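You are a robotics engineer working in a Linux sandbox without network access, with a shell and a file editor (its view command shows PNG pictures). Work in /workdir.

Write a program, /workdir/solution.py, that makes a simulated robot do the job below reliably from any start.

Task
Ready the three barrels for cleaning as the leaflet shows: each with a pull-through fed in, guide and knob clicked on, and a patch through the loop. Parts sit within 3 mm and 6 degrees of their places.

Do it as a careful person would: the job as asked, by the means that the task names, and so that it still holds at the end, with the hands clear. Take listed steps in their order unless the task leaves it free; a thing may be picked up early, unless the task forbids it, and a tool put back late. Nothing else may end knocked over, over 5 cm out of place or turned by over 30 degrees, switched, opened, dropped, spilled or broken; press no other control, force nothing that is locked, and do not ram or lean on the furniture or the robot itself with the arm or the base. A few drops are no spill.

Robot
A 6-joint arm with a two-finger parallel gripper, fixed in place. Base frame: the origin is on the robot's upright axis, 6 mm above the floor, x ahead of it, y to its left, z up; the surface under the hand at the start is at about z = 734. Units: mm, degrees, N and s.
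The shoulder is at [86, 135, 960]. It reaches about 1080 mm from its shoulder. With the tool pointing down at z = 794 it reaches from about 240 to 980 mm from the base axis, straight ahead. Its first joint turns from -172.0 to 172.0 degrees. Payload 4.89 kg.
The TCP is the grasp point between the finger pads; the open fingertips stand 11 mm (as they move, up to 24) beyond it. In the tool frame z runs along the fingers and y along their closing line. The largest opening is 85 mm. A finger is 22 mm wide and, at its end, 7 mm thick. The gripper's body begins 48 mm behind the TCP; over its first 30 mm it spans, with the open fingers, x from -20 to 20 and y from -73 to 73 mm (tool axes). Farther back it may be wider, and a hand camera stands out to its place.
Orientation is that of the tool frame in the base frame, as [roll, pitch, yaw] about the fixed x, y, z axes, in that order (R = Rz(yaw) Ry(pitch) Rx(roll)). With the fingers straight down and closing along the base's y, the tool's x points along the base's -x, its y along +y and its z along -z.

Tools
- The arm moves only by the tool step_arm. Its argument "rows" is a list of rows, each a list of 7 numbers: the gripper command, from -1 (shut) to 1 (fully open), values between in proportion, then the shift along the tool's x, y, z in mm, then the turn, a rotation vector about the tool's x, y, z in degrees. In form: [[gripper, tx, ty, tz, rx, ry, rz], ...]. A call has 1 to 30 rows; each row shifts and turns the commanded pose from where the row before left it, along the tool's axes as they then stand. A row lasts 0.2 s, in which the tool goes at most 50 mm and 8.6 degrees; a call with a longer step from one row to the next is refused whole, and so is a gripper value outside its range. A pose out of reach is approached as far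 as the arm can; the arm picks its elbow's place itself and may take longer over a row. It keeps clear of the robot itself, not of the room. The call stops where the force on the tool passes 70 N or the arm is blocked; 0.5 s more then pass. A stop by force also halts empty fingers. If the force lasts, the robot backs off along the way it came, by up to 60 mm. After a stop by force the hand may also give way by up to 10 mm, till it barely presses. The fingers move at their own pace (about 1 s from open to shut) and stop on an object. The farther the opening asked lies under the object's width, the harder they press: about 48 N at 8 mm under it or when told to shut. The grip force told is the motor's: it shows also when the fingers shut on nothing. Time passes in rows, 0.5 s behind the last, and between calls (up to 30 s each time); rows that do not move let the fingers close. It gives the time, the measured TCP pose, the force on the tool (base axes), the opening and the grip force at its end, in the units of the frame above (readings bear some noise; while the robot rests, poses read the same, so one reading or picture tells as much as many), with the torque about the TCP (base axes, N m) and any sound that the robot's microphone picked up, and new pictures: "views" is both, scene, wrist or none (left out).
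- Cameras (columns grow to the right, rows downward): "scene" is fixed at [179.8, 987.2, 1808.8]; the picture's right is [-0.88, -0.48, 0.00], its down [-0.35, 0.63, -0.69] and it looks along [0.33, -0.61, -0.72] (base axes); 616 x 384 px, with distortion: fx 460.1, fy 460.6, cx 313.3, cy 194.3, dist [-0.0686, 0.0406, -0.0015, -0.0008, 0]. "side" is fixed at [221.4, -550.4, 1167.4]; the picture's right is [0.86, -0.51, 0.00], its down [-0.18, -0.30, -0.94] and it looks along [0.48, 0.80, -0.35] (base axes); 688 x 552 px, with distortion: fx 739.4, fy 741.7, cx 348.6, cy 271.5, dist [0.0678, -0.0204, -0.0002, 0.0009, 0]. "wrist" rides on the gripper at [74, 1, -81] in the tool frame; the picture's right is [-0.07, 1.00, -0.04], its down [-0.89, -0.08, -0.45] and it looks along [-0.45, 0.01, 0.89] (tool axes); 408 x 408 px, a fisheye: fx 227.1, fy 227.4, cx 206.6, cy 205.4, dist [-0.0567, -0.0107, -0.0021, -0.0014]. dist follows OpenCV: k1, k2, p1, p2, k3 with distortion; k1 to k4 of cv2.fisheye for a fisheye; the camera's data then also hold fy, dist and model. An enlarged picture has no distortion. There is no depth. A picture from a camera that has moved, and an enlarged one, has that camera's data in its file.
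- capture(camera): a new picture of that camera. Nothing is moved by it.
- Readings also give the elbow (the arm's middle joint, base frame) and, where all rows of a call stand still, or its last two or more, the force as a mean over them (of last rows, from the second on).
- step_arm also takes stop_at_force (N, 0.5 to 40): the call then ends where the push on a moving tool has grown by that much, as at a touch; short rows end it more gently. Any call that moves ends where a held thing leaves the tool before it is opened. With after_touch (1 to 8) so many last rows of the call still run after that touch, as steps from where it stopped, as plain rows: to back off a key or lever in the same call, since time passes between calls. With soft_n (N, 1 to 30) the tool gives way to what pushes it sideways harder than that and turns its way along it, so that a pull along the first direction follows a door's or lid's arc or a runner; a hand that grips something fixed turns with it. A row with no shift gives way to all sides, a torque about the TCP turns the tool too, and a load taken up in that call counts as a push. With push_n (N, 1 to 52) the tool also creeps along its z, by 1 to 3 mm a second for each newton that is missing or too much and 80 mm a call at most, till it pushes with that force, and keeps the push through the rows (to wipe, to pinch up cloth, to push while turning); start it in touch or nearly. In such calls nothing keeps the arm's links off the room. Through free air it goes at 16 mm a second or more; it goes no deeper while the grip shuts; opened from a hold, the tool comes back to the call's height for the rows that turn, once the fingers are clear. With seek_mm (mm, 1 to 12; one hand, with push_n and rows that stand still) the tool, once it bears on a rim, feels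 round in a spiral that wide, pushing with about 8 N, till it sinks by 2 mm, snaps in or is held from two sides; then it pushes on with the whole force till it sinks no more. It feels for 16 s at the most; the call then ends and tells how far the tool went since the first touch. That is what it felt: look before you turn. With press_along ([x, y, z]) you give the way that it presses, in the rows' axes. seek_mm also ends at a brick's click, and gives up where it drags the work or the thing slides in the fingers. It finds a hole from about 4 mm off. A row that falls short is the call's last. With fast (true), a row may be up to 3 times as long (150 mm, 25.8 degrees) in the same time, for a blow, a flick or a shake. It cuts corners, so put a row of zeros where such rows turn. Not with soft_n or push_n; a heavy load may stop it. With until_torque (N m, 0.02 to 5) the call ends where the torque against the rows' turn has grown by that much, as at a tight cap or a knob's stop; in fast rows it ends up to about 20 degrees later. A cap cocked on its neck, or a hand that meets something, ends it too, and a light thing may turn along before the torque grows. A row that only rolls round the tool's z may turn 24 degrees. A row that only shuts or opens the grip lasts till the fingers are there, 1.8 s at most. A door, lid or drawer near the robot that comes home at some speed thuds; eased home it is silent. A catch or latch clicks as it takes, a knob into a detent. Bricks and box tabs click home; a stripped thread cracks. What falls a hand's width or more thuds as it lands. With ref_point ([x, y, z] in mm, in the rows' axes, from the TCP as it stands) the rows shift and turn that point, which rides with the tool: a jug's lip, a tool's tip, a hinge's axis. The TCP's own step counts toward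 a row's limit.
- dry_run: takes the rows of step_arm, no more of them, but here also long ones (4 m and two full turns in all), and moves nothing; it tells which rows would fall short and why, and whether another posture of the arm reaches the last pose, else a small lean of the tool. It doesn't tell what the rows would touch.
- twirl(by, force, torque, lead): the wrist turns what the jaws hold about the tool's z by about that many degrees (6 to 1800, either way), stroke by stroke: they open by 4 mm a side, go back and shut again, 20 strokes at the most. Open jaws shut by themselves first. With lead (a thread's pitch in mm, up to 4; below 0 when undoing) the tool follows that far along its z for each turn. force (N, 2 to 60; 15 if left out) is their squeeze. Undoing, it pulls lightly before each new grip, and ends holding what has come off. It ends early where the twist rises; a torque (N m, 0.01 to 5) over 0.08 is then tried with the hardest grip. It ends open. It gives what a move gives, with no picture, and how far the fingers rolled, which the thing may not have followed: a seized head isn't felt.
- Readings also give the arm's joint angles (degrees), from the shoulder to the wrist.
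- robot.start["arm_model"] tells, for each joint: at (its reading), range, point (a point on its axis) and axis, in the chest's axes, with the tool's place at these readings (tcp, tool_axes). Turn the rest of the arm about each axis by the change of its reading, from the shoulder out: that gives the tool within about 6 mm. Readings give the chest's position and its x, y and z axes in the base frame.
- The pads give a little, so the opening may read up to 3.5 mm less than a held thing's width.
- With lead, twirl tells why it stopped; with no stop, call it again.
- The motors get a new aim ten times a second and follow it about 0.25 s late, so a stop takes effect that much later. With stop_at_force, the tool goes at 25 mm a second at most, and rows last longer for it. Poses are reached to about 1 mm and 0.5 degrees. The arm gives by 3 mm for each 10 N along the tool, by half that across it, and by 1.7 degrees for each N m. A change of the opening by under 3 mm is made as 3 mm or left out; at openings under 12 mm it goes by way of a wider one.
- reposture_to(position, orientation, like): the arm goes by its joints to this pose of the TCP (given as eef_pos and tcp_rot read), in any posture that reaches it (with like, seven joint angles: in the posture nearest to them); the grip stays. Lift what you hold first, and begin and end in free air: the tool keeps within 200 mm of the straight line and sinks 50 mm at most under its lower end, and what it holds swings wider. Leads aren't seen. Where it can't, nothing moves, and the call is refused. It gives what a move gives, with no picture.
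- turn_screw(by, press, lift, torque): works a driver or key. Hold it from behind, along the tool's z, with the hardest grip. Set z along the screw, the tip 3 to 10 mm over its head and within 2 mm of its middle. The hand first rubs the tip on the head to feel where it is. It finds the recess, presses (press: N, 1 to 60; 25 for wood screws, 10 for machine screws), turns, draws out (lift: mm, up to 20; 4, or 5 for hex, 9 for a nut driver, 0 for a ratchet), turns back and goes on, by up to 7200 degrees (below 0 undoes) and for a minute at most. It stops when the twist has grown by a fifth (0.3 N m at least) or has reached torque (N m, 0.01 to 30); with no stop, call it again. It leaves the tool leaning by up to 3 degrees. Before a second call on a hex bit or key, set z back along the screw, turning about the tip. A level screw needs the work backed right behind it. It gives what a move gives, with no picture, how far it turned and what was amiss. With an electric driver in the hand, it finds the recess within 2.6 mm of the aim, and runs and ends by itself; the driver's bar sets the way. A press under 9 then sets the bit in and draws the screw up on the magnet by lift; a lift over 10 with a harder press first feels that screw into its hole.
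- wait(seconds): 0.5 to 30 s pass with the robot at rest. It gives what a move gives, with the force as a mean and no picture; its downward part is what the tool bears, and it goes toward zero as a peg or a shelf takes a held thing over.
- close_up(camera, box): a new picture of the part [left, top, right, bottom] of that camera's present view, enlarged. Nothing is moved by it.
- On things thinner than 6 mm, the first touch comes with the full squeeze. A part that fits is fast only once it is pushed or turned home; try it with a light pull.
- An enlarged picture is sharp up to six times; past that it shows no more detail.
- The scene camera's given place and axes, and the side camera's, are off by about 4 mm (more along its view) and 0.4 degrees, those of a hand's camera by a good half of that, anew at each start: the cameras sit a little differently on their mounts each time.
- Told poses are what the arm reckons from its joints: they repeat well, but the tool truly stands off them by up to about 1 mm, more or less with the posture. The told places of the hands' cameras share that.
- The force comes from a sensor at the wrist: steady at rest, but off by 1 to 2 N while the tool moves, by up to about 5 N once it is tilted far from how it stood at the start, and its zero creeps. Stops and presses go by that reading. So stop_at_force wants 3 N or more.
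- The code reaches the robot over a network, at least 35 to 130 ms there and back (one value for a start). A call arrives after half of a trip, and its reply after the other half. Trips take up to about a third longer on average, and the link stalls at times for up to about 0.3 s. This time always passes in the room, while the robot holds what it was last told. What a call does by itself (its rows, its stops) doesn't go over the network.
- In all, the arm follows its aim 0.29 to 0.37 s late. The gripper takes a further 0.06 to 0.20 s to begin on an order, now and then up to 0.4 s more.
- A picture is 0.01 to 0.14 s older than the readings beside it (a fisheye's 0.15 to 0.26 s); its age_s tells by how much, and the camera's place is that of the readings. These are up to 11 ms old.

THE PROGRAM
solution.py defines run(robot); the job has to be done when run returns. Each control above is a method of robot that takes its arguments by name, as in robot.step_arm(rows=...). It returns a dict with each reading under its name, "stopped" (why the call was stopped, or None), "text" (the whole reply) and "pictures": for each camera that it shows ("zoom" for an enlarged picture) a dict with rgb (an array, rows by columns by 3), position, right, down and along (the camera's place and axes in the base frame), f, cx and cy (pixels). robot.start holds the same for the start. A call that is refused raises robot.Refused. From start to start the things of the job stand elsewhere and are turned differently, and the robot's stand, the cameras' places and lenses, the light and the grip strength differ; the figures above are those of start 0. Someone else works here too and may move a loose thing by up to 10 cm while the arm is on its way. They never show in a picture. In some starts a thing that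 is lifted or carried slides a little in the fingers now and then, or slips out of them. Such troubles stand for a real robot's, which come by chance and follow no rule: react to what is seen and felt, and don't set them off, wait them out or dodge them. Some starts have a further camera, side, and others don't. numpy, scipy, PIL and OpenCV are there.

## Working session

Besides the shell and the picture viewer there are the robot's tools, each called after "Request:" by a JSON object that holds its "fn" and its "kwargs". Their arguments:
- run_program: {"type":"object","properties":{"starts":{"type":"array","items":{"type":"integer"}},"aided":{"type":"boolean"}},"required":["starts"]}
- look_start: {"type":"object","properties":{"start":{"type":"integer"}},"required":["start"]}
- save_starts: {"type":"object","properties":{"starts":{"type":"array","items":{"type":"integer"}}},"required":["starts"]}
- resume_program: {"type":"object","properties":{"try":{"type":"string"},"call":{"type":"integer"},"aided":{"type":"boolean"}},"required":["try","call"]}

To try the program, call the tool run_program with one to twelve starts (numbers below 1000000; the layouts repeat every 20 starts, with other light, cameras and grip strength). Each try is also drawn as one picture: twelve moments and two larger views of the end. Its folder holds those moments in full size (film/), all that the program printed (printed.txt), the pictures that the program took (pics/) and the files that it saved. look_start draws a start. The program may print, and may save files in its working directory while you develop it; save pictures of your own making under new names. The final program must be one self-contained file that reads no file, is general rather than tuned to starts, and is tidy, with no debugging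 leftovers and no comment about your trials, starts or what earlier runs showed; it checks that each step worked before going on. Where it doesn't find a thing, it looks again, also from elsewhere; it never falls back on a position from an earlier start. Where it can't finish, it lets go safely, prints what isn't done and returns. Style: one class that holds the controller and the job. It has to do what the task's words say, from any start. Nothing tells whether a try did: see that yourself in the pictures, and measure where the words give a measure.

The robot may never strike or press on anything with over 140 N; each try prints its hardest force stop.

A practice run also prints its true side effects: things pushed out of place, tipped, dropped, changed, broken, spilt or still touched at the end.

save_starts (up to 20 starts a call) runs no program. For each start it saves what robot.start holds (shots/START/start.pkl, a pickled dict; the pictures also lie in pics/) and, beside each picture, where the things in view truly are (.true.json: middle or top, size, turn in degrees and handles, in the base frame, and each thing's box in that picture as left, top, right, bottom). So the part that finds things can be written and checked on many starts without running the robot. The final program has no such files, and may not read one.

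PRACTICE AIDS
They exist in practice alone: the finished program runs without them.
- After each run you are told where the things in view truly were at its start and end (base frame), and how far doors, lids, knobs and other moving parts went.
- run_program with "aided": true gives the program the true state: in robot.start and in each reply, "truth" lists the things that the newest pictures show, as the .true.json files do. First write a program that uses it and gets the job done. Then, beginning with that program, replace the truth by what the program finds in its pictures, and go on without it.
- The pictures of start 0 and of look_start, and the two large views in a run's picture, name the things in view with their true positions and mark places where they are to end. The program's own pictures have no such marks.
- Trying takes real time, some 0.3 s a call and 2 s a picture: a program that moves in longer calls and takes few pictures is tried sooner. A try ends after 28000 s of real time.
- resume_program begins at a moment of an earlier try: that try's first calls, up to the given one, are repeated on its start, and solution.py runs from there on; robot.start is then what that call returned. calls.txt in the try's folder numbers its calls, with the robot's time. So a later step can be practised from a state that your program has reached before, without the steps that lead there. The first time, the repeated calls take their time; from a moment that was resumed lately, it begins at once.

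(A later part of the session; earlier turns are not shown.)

```bash
cd /workdir && ls && cat base.py && cat e.py && cat tools.py && cat mont.py
```

```text
base.py
e.py
mont.py
pics
runs
shots
solution.py
src
start0
t.py
tools.py
v
x0.npy
import numpy as np, json, pickle, cv2
from PIL import Image
from scipy.spatial.transform import Rotation as Rot
np.set_printoptions(precision=2, suppress=True, linewidth=200)
def down(yaw, lean=0.0):
    """tool pointing down, tool x (camera side) at heading yaw"""
    c,s=np.cos(np.radians(yaw)),np.sin(np.radians(yaw))
    return np.array([[c,s,0],[s,-c,0],[0,0,-1.0]])@Rot.from_euler('y',lean,degrees=True).as_matrix()
class B:
    def __init__(s,robot):
        s.r=robot; s.take(robot.start); s.cp=s.p.copy(); s.cR=s.R.copy(); s.g=1.0; s.n=0
        s.truth=robot.start.get('truth')
        w=robot.start['pictures'].get('wrist') or robot.capture(camera='wrist')['pictures']['wrist']
        s.w=w
        s.camp=s.R.T@(np.array(w['position'])-s.p); s.camR=s.R.T@np.array([w['right'],w['down'],w['along']]).T
    def take(s,o):
        s.o=o; s.p=np.array(o['eef_pos']); s.R=Rot.from_euler('xyz',o['tcp_rot'],degrees=True).as_matrix()
        if o.get('truth'): s.truth=o['truth']
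    def T(s,name): return [t for t in s.truth if t['name']==name]
    def go(s,p,R=None,w=None,step=40,still=0,**k):
        if R is None: R=s.cR
        if w is not None: s.g=w/42.5-1
        p=np.array(p,float); rv=Rot.from_matrix(s.cR.T@R).as_rotvec(degrees=True)
        n=max(1,int(np.ceil(np.linalg.norm(p-s.cp)/step)),int(np.ceil(np.linalg.norm(rv)/8)))
        d=(p-s.cp)/n; rows=[]; Rc=s.cR; dR=Rot.from_rotvec(rv/n,degrees=True).as_matrix()
        for i in range(n):
            rows.append([s.g,*(Rc.T@d),*(rv/n)]); Rc=Rc@dR
        rows+=[[s.g,0,0,0,0,0,0]]*still
        rows=[[float(x) for x in r] for r in rows]
        for i in range(0,len(rows),30):
            s.take(s.r.step_arm(rows=rows[i:i+30],**k))
            if s.o['stopped']: break
        if s.o['stopped']: s.cp=s.p.copy(); s.cR=s.R.copy()
        else: s.cp=p; s.cR=R
        o=s.o
        extra=[l for l in o['text'].split('\n') if not l.startswith(('clock','eef_pos','tcp_rot','force','moment','grip_','joint','elbow','chest'))]
        if getattr(s,'v',0) or o['stopped'] or 'heard' in o['text']: print('go',p,'e',s.p-p,'F',o.get('mean force',o['force']),'w',o['grip_width'],[e[:60] for e in extra if 'mean' not in e])
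        return s.o
    def fish(s,P):
        c=s.camR.T@(s.R.T@(np.array(P,float)-s.p)-s.camp); w=s.w
        r=np.hypot(c[0],c[1]); th=np.arctan2(r,c[2]); k=w['dist']
        td=th*(1+k[0]*th**2+k[1]*th**4+k[2]*th**6+k[3]*th**8)
        return np.array([w['cx']+w['f']*td*c[0]/r, w['cy']+w['fy']*td*c[1]/r]),np.linalg.norm(c)
    def zoom(s,P,size,name=None):
        uv,d=s.fish(P); h=s.w['f']*np.arctan(size/2/d)
        box=[uv[0]-h,uv[1]-h,uv[0]+h,uv[1]+h]
        o=s.r.close_up(camera='wrist',box=[int(round(np.clip(x,0,408))) for x in box]); z=o['pictures']['zoom']
        s.save(z,name); 
        if o.get('truth'): s.ztruth=o['truth']
        return z
    def zoomfix(s,cam,P,size,name=None):
        p=s.fixed[cam]
        c=np.array([p['right'],p['down'],p['along']])@(np.array(P,float)-p['position'])
        K=np.array([[p['f'],0,p['cx']],[0,p['fy'],p['cy']],[0,0,1]])
        uv=cv2.projectPoints(c[None],np.zeros(3),np.zeros(3),K,np.array(p['dist'],float))[0].ravel(); h=p['f']*size/2/c[2]
        o=s.r.close_up(camera=cam,box=[int(x) for x in (uv[0]-h,uv[1]-h*.7,uv[0]+h,uv[1]+h*.7)]); s.save(o['pictures']['zoom'],name)
        return o
    def cap(s,name=None,cam='wrist'):
        o=s.r.capture(camera=cam); s.save(o['pictures'][cam],name)
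        if o.get('truth'): s.truth=o['truth']
        if not hasattr(s,'fixed'): s.fixed={}
        s.fixed[cam]=o['pictures'][cam]
        return o['pictures'][cam]
    def save(s,z,name):
        if name:
            Image.fromarray(z['rgb']).save(name+'.png'); pickle.dump(dict(z,p=s.p,R=s.R),open(name+'.pkl','wb'))
def H(y): return down(y)[:,0]
def run(robot):
    b=B(robot); b.cap(cam='scene'); T=b.truth; json.dump(T,open('truth.json','w')); t=T[0]; z0=t['foot_top_z'][0]
    def cam(P,yaw,h,off,size,name,lean=0):
        R=down(yaw,lean); c=np.array(P,float)+[0,0,h]+H(yaw)*off
        if abs(yaw-cam.y)>150: b.go((c-R@b.camp+b.cp)/2,down(180))
        cam.y=yaw
        b.go(c-R@b.camp,R,still=2,step=50); b.zoom(P,size,name)
    cam.y=180
    for i,(x,y) in enumerate(((590,-90),(590,220),(590,530),(820,530),(840,220),(860,-90))): cam([x,y,750],180,370,110,330,'sv%d'%i)
    o=np.array(t['centre']); ex=H(t['yaw']); ey=H(t['yaw']+90)
    b.g=30/42.5-1
    cam(o+ex*95,t['yaw']+360,190,70,150,'st0'); b.zoom(b.p+b.R@[11,0,6],55,'pads')
    cam(o+ex*95,t['yaw']+180,190,70,150,'st1')
    cam(o-ex*20,t['yaw']+270,190,110,170,'st2')
import numpy as np, pickle, cv2
from PIL import Image
np.set_printoptions(precision=2, suppress=True, linewidth=200)
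def L(f): return pickle.load(open(f,'rb'))
def axes(z): return np.array([z['right'],z['down'],z['along']],float)
def ray(z,uv):
    d=np.array([(uv[0]-z['cx'])/z['f'],(uv[1]-z['cy'])/z['f'],1])@axes(z); return np.array(z['position'],float),d/np.linalg.norm(d)
def onz(z,uv,h):
    o,d=ray(z,uv); return o+d*(h-o[2])/d[2]
def tri(obs):
    A=0;b=0
    for z,uv in obs:
        o,d=ray(z,uv); M=np.eye(3)-np.outer(d,d); A=A+M; b=b+M@o
    return np.linalg.solve(A,b)
def proj(z,P):
    c=(np.asarray(P,float)-z['position'])@axes(z).T
    if z.get('model')=='fisheye':
        r=np.hypot(c[...,0],c[...,1])+1e-9; th=np.arctan2(r,c[...,2]); k=z['dist']
        td=th*(1+k[0]*th**2+k[1]*th**4+k[2]*th**6+k[3]*th**8)
        return np.stack([z['cx']+z['f']*td*c[...,0]/r,z['cy']+z['fy']*td*c[...,1]/r],-1)
    return np.stack([z['cx']+z['f']*c[...,0]/c[...,2],z['cy']+z['f']*c[...,1]/c[...,2]],-1)
def plane(z,o,ex,ey,xr,yr,res,grid=10):
    xs=np.arange(*xr,res); ys=np.arange(yr[1],yr[0],-res); X,Y=np.meshgrid(xs,ys)
    P=np.array(o,float)+X[...,None]*np.array(ex)+Y[...,None]*np.array(ey)
    uv=proj(z,P).astype(np.float32); im=cv2.remap(z['rgb'],uv[...,0],uv[...,1],cv2.INTER_CUBIC)
    if grid:
        ov=im.copy()
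        for x in np.arange(np.ceil(xr[0]/grid)*grid,xr[1],grid):
            u=int(round((x-xr[0])/res)); cv2.line(ov,(u,0),(u,im.shape[0]),(255,0,255),1); cv2.putText(im,'%d'%x,(u+1,10),0,0.33,(255,255,0),1); cv2.putText(ov,'%d'%x,(u+1,10),0,0.33,(255,255,0),1)
        for y in np.arange(np.ceil(yr[0]/grid)*grid,yr[1],grid):
            v=int(round((yr[1]-y)/res)); cv2.line(ov,(0,v),(im.shape[1],v),(255,0,255),1); cv2.putText(im,'%d'%y,(0,v-1),0,0.33,(255,255,0),1); cv2.putText(ov,'%d'%y,(0,v-1),0,0.33,(255,255,0),1)
        im=cv2.addWeighted(im,0.75,ov,0.25,0)
    return im
def H(y): return np.array([np.cos(np.radians(y)),np.sin(np.radians(y)),0])
def S(im,f='/workdir/v/m.png'): Image.fromarray(im).save(f)
import sys,glob,numpy as np,cv2,os
from PIL import Image
def mont(files,out,cols=4,size=408):
    t=[]
    for f in files:
        im=np.array(Image.open(f).convert('RGB')); h,w=im.shape[:2]; k=size/max(h,w)
        im=cv2.resize(im,(round(w*k),round(h*k)),interpolation=cv2.INTER_AREA if k<1 else cv2.INTER_CUBIC); 
        cv2.putText(im,os.path.basename(f)[:-4],(3,14),0,0.5,(255,255,0),1); t.append(im)
    H=max(i.shape[0] for i in t)
    t=[np.pad(i,((0,H-i.shape[0]),(0,size-i.shape[1]),(0,0))) for i in t]
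    while len(t)%cols: t.append(np.zeros_like(t[0]))
    Image.fromarray(np.vstack([np.hstack(t[i:i+cols]) for i in range(0,len(t),cols)])).save(out)
if __name__=='__main__':
    mont(sys.argv[3:],'/workdir/v/m.png',int(sys.argv[1]),int(sys.argv[2]))
```

```bash
cd /workdir && cat src/a_geom.py && ls runs && ls runs/016_start0 && python3 -c "
import json
d=json.load(open('runs/016_start0/truth.json'))
print(json.dumps(d)[:5000])"
```

```text
"""Ready three barrels for cleaning: barrels, guides, pull-throughs, knobs, patches, in the leaflet's order.

Poses are 4x4 matrices in the base frame (mm). Every part has its axis along its own x. Shapes are given at
their nominal size; the kit's true scale is measured on the stand. Things are found by colour and outline in the
wrist camera's pictures, and then placed exactly by fitting the edges of their shapes.
"""
from types import SimpleNamespace as Record

import cv2
import numpy as np
from scipy.spatial.transform import Rotation

X, Y, Z = np.eye(3)
inv, norm = np.linalg.inv, np.linalg.norm


# ---------------------------------------------------------------- poses

def pose(position=(0, 0, 0), axes=np.eye(3)):
    result = np.eye(4)
    result[:3, :3], result[:3, 3] = axes, position
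    return result


def turn(vector):
    """The rotation matrix of a rotation vector in degrees."""
    return Rotation.from_rotvec(vector, degrees=True).as_matrix()


def turn_vector(axes):
    return Rotation.from_matrix(axes).as_rotvec(degrees=True)


def apply(frame, points):
    return np.asarray(points, float) @ frame[:3, :3].T + frame[:3, 3]


def shifted(frame, by):
    return pose(frame[:3, 3] + by, frame[:3, :3])


def swung(frame, vector, pivot):
    """The frame, turned about a point."""
    rotation = turn(vector)
    return pose(pivot + rotation @ (frame[:3, 3] - pivot), rotation @ frame[:3, :3])


def unit(v):
    return v / np.maximum(norm(v, axis=-1, keepdims=True), 1e-9)


def heading(degrees):
    return turn(Z * degrees)[:, 0]


def heading_of(v):
    return np.degrees(np.arctan2(v[1], v[0]))


def angle(a, b):
    return np.degrees(np.arctan2(norm(np.cross(a, b)), np.dot(a, b)))


def axes_along(x, up=Z):
    """Axes with the given x, whose z is as near to up as it can be."""
    x = unit(np.asarray(x, float))
    y = np.cross(up, x)
    y = unit(y if norm(y) > 1e-3 else np.cross(X, x))
    return np.column_stack([x, y, np.cross(x, y)])


# ---------------------------------------------------------------- shapes

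def box(low, high, frame=np.eye(4)):
    low, high = np.minimum(low, high), np.maximum(low, high)
    return Record(frame=frame @ pose((low + high) / 2), half=(high - low) / 2, outer=None)


def turned(outer, inner=None, frame=np.eye(4)):
    """A solid of revolution about x, from (x, radius) points of its outside and of its hole."""
    return Record(frame=frame, outer=np.array(outer, float), inner=None if inner is None else np.array(inner, float))


def wire(a, b, radius):
    a, b = np.array(a, float), np.array(b, float)
    return turned([(0, radius), (norm(b - a), radius)], frame=pose(a, axes_along(b - a)))


def distance_to(solids, points):
    """About how far the points are outside the solids; below zero inside."""
    nearest = np.full(points.shape[:-1], np.inf)
    for solid in solids:
        local = (points - solid.frame[:3, 3]) @ solid.frame[:3, :3]
        if solid.outer is None:
            gap = (np.abs(local) - solid.half).max(-1)
        else:
            x, radius = local[..., 0], np.hypot(local[..., 1], local[..., 2])
            ends = np.maximum(solid.outer[0, 0] - x, x - solid.outer[-1, 0])
            gap = np.maximum(radius - np.interp(x, *solid.outer.T), ends)
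            if solid.inner is not None:
                gap = np.maximum(gap, np.interp(x, *solid.inner.T, left=-99, right=-99) - radius)
        nearest = np.minimum(nearest, gap)
    return nearest


def edges_of(solid, spacing):
    """Rows of point, tangent and signed radius. A radius marks the outline of a cylinder about that point."""
    def spread(low, high, least=3, most=24):
        count = int(np.clip((high - low) / spacing, least, most))
        return low + (np.arange(count) + 0.5) * (high - low) / count

    rows = []
    if solid.outer is None:
        for k, along in enumerate((X, Y, Z)):
            for signs in ((0, 1, 1), (0, 1, -1), (0, -1, 1), (0, -1, -1)):
                corner = solid.half * np.roll(signs, k)
                rows += [[*(corner + t * along), *along, 0] for t in spread(-solid.half[k], solid.half[k])]
    else:
        for (x0, r0), (x1, r1) in zip(solid.outer, solid.outer[1:]):
            if r0 == r1:
                rows += [[x, 0, 0, *X, r] for x in spread(x0, x1, most=50) for r in (r0, -r0)]
        for x, r in [*solid.outer, *([] if solid.inner is None else solid.inner)]:
            if r > 1:
                for a in spread(0, 2 * np.pi * r, 16, 48) / r:
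                    rows.append([x, r * np.cos(a), r * np.sin(a), 0, -np.sin(a), np.cos(a), 0])
    rows = np.array(rows)
    return np.column_stack([apply(solid.frame, rows[:, :3]), rows[:, 3:6] @ solid.frame[:3, :3].T, rows[:, 6]])


def shape(solids, spacing=1.5):
    return Record(solids=solids, edges=np.vstack([edges_of(solid, spacing) for solid in solids]))


LANES = (52, 0, -52)
PLATE_TOP, BORE_HEIGHT = 12, 46
POCKET_X, FORK_X, CUP_X = 46.5, -85.5, 149.5
UPRIGHT = axes_along(Z)
LOOP = [(120, 0.8), (132, 7.2), (142, 9.6), (150, 7.6), (154.4, 2.6)]
LOOP = [(x, y, 0) for x, y in LOOP] + [(x, -y, 0) for x, y in LOOP[::-1]]
POCKETS = [box((POCKET_X - 19.7, y - 13.7, PLATE_TOP), (POCKET_X + 19.7, y + 13.7, 36)) for y in LANES]
FORKS = [box((FORK_X - 7, y + 9.3 * s, PLATE_TOP), (FORK_X + 7, y + 12.3 * s, 49.3)) for y in LANES for s in (1, -1)]
CUPS = [turned([(PLATE_TOP, 9.2), (33, 9.2)], [(31, 5.4), (33, 7.4)], pose((CUP_X, y, 0), UPRIGHT)) for y in LANES]
FERRULE, CRIMP = turned([(-156, 1.1), (-155, 2), (-136, 2)]), turned([(100, 2.25), (120, 2.25)])
SHAPES = {
    'stand': shape([box((-173.5, -74.5, 0), (173.5, 74.5, PLATE_TOP)), *POCKETS, *FORKS, *CUPS], 3),
    'barrel': shape([turned([(-100, 7), (48, 7)]), box((48, -10, -21), (80, 10, 10)), turned([(80, 7), (100, 7)])]),
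    'guide': shape([turned([(-14.5, 11), (14.5, 11)], [(-14.5, 9.2), (14.5, 9.2)])]),
    'pull-through': shape([FERRULE, turned([(-136, 1.5), (100, 1.5)]), CRIMP,
                           *[wire(a, b, 0.8) for a, b in zip(LOOP, LOOP[1:])]]),
    'knob': shape([turned([(-16.5, 8.3), (-13.5, 11.3), (16.5, 11.3)], [(13.5, 2.3), (16.5, 5.3)])]),
    'patch': shape([turned([(-26.5, 4.5), (26.5, 4.5)])]),
}
002_start0
003_start0
004_start0
005_start0
006_start0
007_start0
008_start0
009_start0
010_start0
011_start0
012_start0
014_start0
015_start0
016_start0
016_start10
016_start11
016_start14
016_start15
016_start16
016_start19
016_start2
016_start3
016_start5
016_start6
016_start8
calls.txt
film
film.png
pads.pkl
pads.png
pics
printed.txt
solution.py
st0.pkl
st0.png
st1.pkl
st1.png
st2.pkl
st2.png
sv0.pkl
sv0.png
sv1.pkl
sv1.png
sv2.pkl
sv2.png
sv3.pkl
sv3.png
sv4.pkl
sv4.png
sv5.pkl
sv5.png
truth.json
[{"name": "cleaning stand", "centre": [753.0, 162.0, 758.0], "size": [338.0, 145.0, 48.0], "yaw": -103.0, "tilt": 0, "foot_top_z": [734.0, 782.0]}, {"name": "pistol barrel", "centre": [667.0, 471.0, 757.0], "size": [30.0, 20.0, 195.0], "yaw": -86.0, "tilt": 90, "foot_top_z": [741.0, 772.0]}, {"name": "pull-through", "centre": [557.0, 161.0, 757.0], "size": [5.0, 21.0, 304.0], "yaw": 1.0, "tilt": 90, "foot_top_z": [751.0, 763.0]}, {"name": "rolled patch", "centre": [569.0, -37.0, 768.0], "size": [9.0, 9.0, 52.0], "yaw": -85.0, "tilt": 0, "foot_top_z": [742.0, 794.0]}, {"name": "pistol barrel", "centre": [710.0, 472.0, 757.0], "size": [30.0, 20.0, 195.0], "yaw": -92.0, "tilt": 90, "foot_top_z": [741.0, 772.0]}, {"name": "pull-through", "centre": [585.0, 161.0, 757.0], "size": [5.0, 21.0, 304.0], "yaw": -179.0, "tilt": 90, "foot_top_z": [751.0, 763.0]}, {"name": "rolled patch",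 "centre": [588.0, -95.0, 768.0], "size": [9.0, 9.0, 52.0], "yaw": 24.0, "tilt": 0, "foot_top_z": [742.0, 794.0]}, {"name": "pistol barrel", "centre": [772.0, 492.0, 757.0], "size": [30.0, 20.0, 195.0], "yaw": -84.0, "tilt": 90, "foot_top_z": [741.0, 772.0]}, {"name": "pull-through", "centre": [616.0, 162.0, 757.0], "size": [5.0, 21.0, 304.0], "yaw": 1.0, "tilt": 90, "foot_top_z": [751.0, 763.0]}, {"name": "rolled patch", "centre": [611.0, -145.0, 768.0], "size": [9.0, 9.0, 52.0], "yaw": 24.0, "tilt": 0, "foot_top_z": [742.0, 794.0]}, {"name": "bore guide", "centre": [657.0, -105.0, 753.0], "size": [21.0, 22.0, 28.0], "yaw": -81.0, "tilt": 90, "foot_top_z": [743.0, 763.0]}, {"name": "pull knob", "centre": [578.0, 479.0, 754.0], "size": [22.0, 22.0, 32.0], "yaw": 144.0, "tilt": 90, "foot_top_z": [743.0, 765.0]}, {"name": "bore guide", "centre": [707.0, -97.0, 753.0], "size": [21.0, 22.0, 28.0], "yaw": -81.0, "tilt": 90, "foot_top_z": [743.0, 763.0]}, {"name": "pull knob", "centre": [570.0, 423.0, 754.0], "size": [22.0, 22.0, 32.0], "yaw": 170.0, "tilt": 90, "foot_top_z": [742.0, 765.0]}, {"name": "bore guide", "centre": [757.0, -89.0, 753.0], "size": [21.0, 22.0, 28.0], "yaw": -81.0, "tilt": 90, "foot_top_z": [743.0, 763.0]}, {"name": "pull knob", "centre": [561.0, 366.0, 754.0], "size": [22.0, 22.0, 32.0], "yaw": 170.0, "tilt": 90, "foot_top_z": [742.0, 765.0]}]
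```

```bash
cd /workdir && python3 mont.py 4 408 runs/016_start0/sv{0,1,2,3,4,5}.png runs/016_start0/st{0,1,2}.png runs/016_start0/pads.png start0/pics/000_scene.png start0/pics/000_wrist.png
```

```text
(no output)
```

View /workdir/v/m.png

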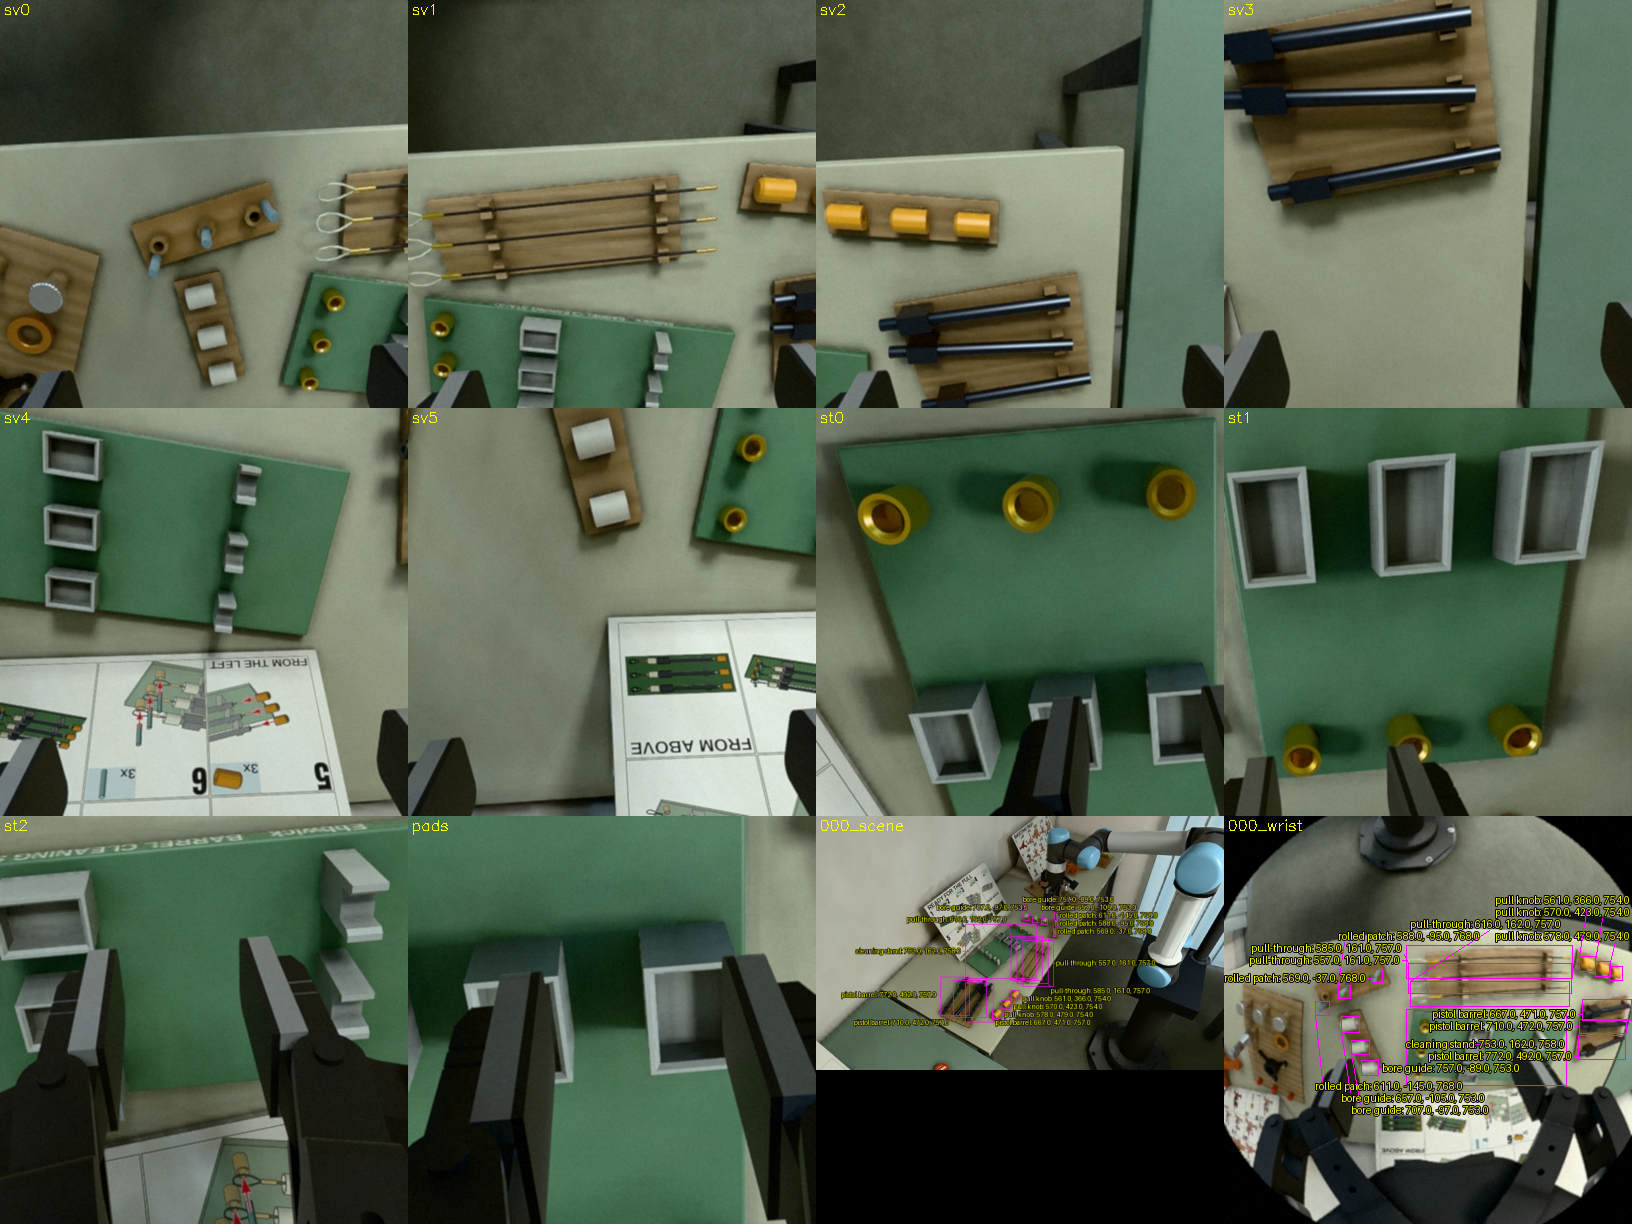

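```bash
cd /workdir && python3 mont.py 6 300 $(for s in 2 3 5 6 8; do echo runs/016_start$s/sv{0,1,2,3,4,5}.png; done)
```

```text
(no output)
```

View /workdir/v/m.png

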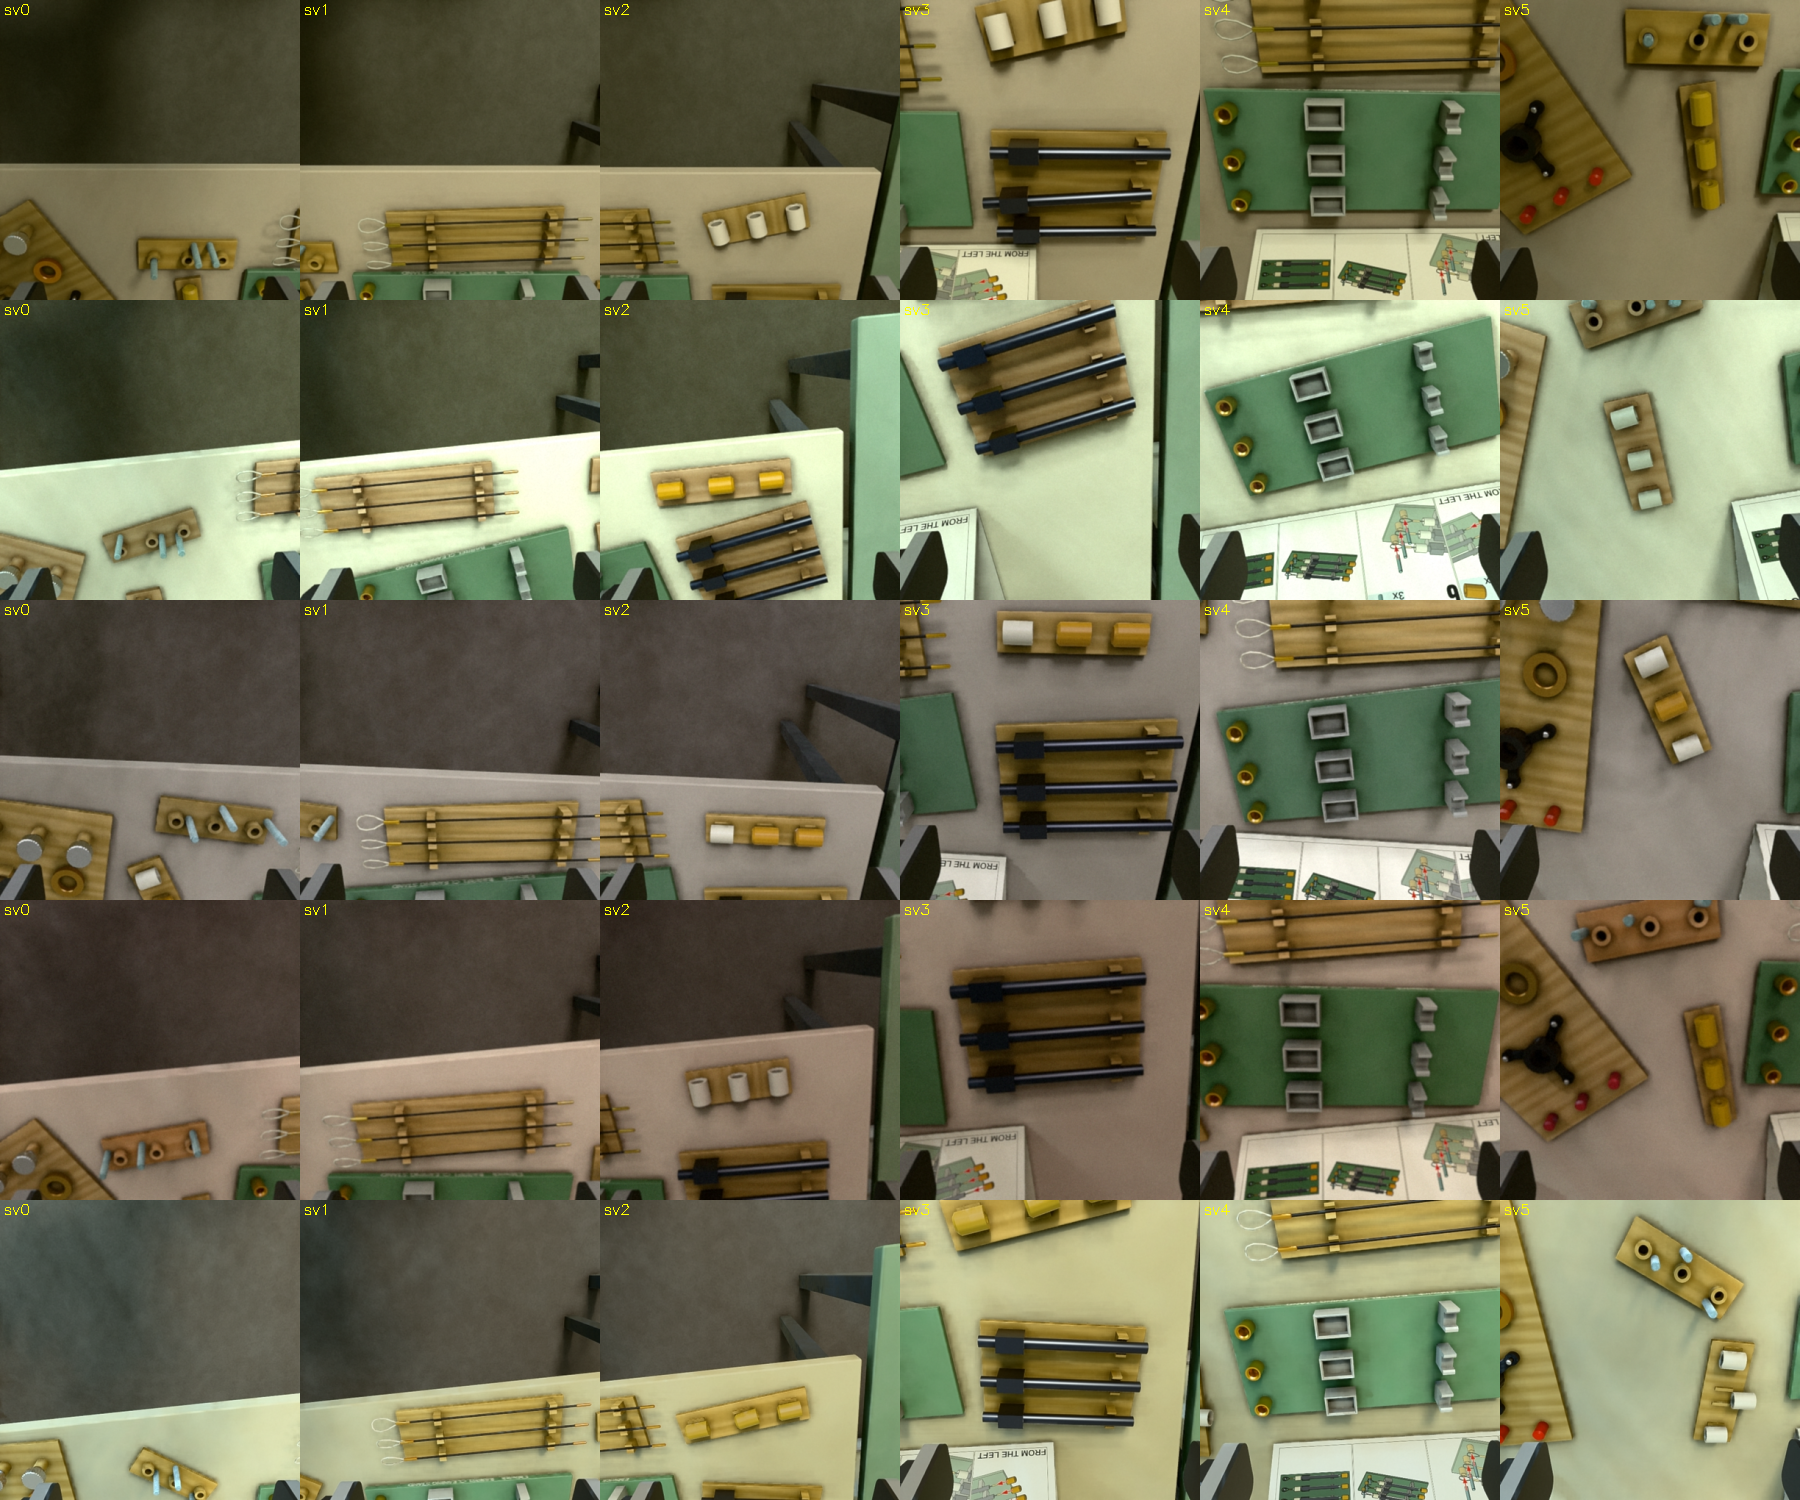

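```bash
cd /workdir && python3 mont.py 6 280 $(for s in 10 11 14 15 16 19; do echo runs/016_start$s/sv{0,1,2,3,4,5}.png; done)
```

```text
(no output)
```

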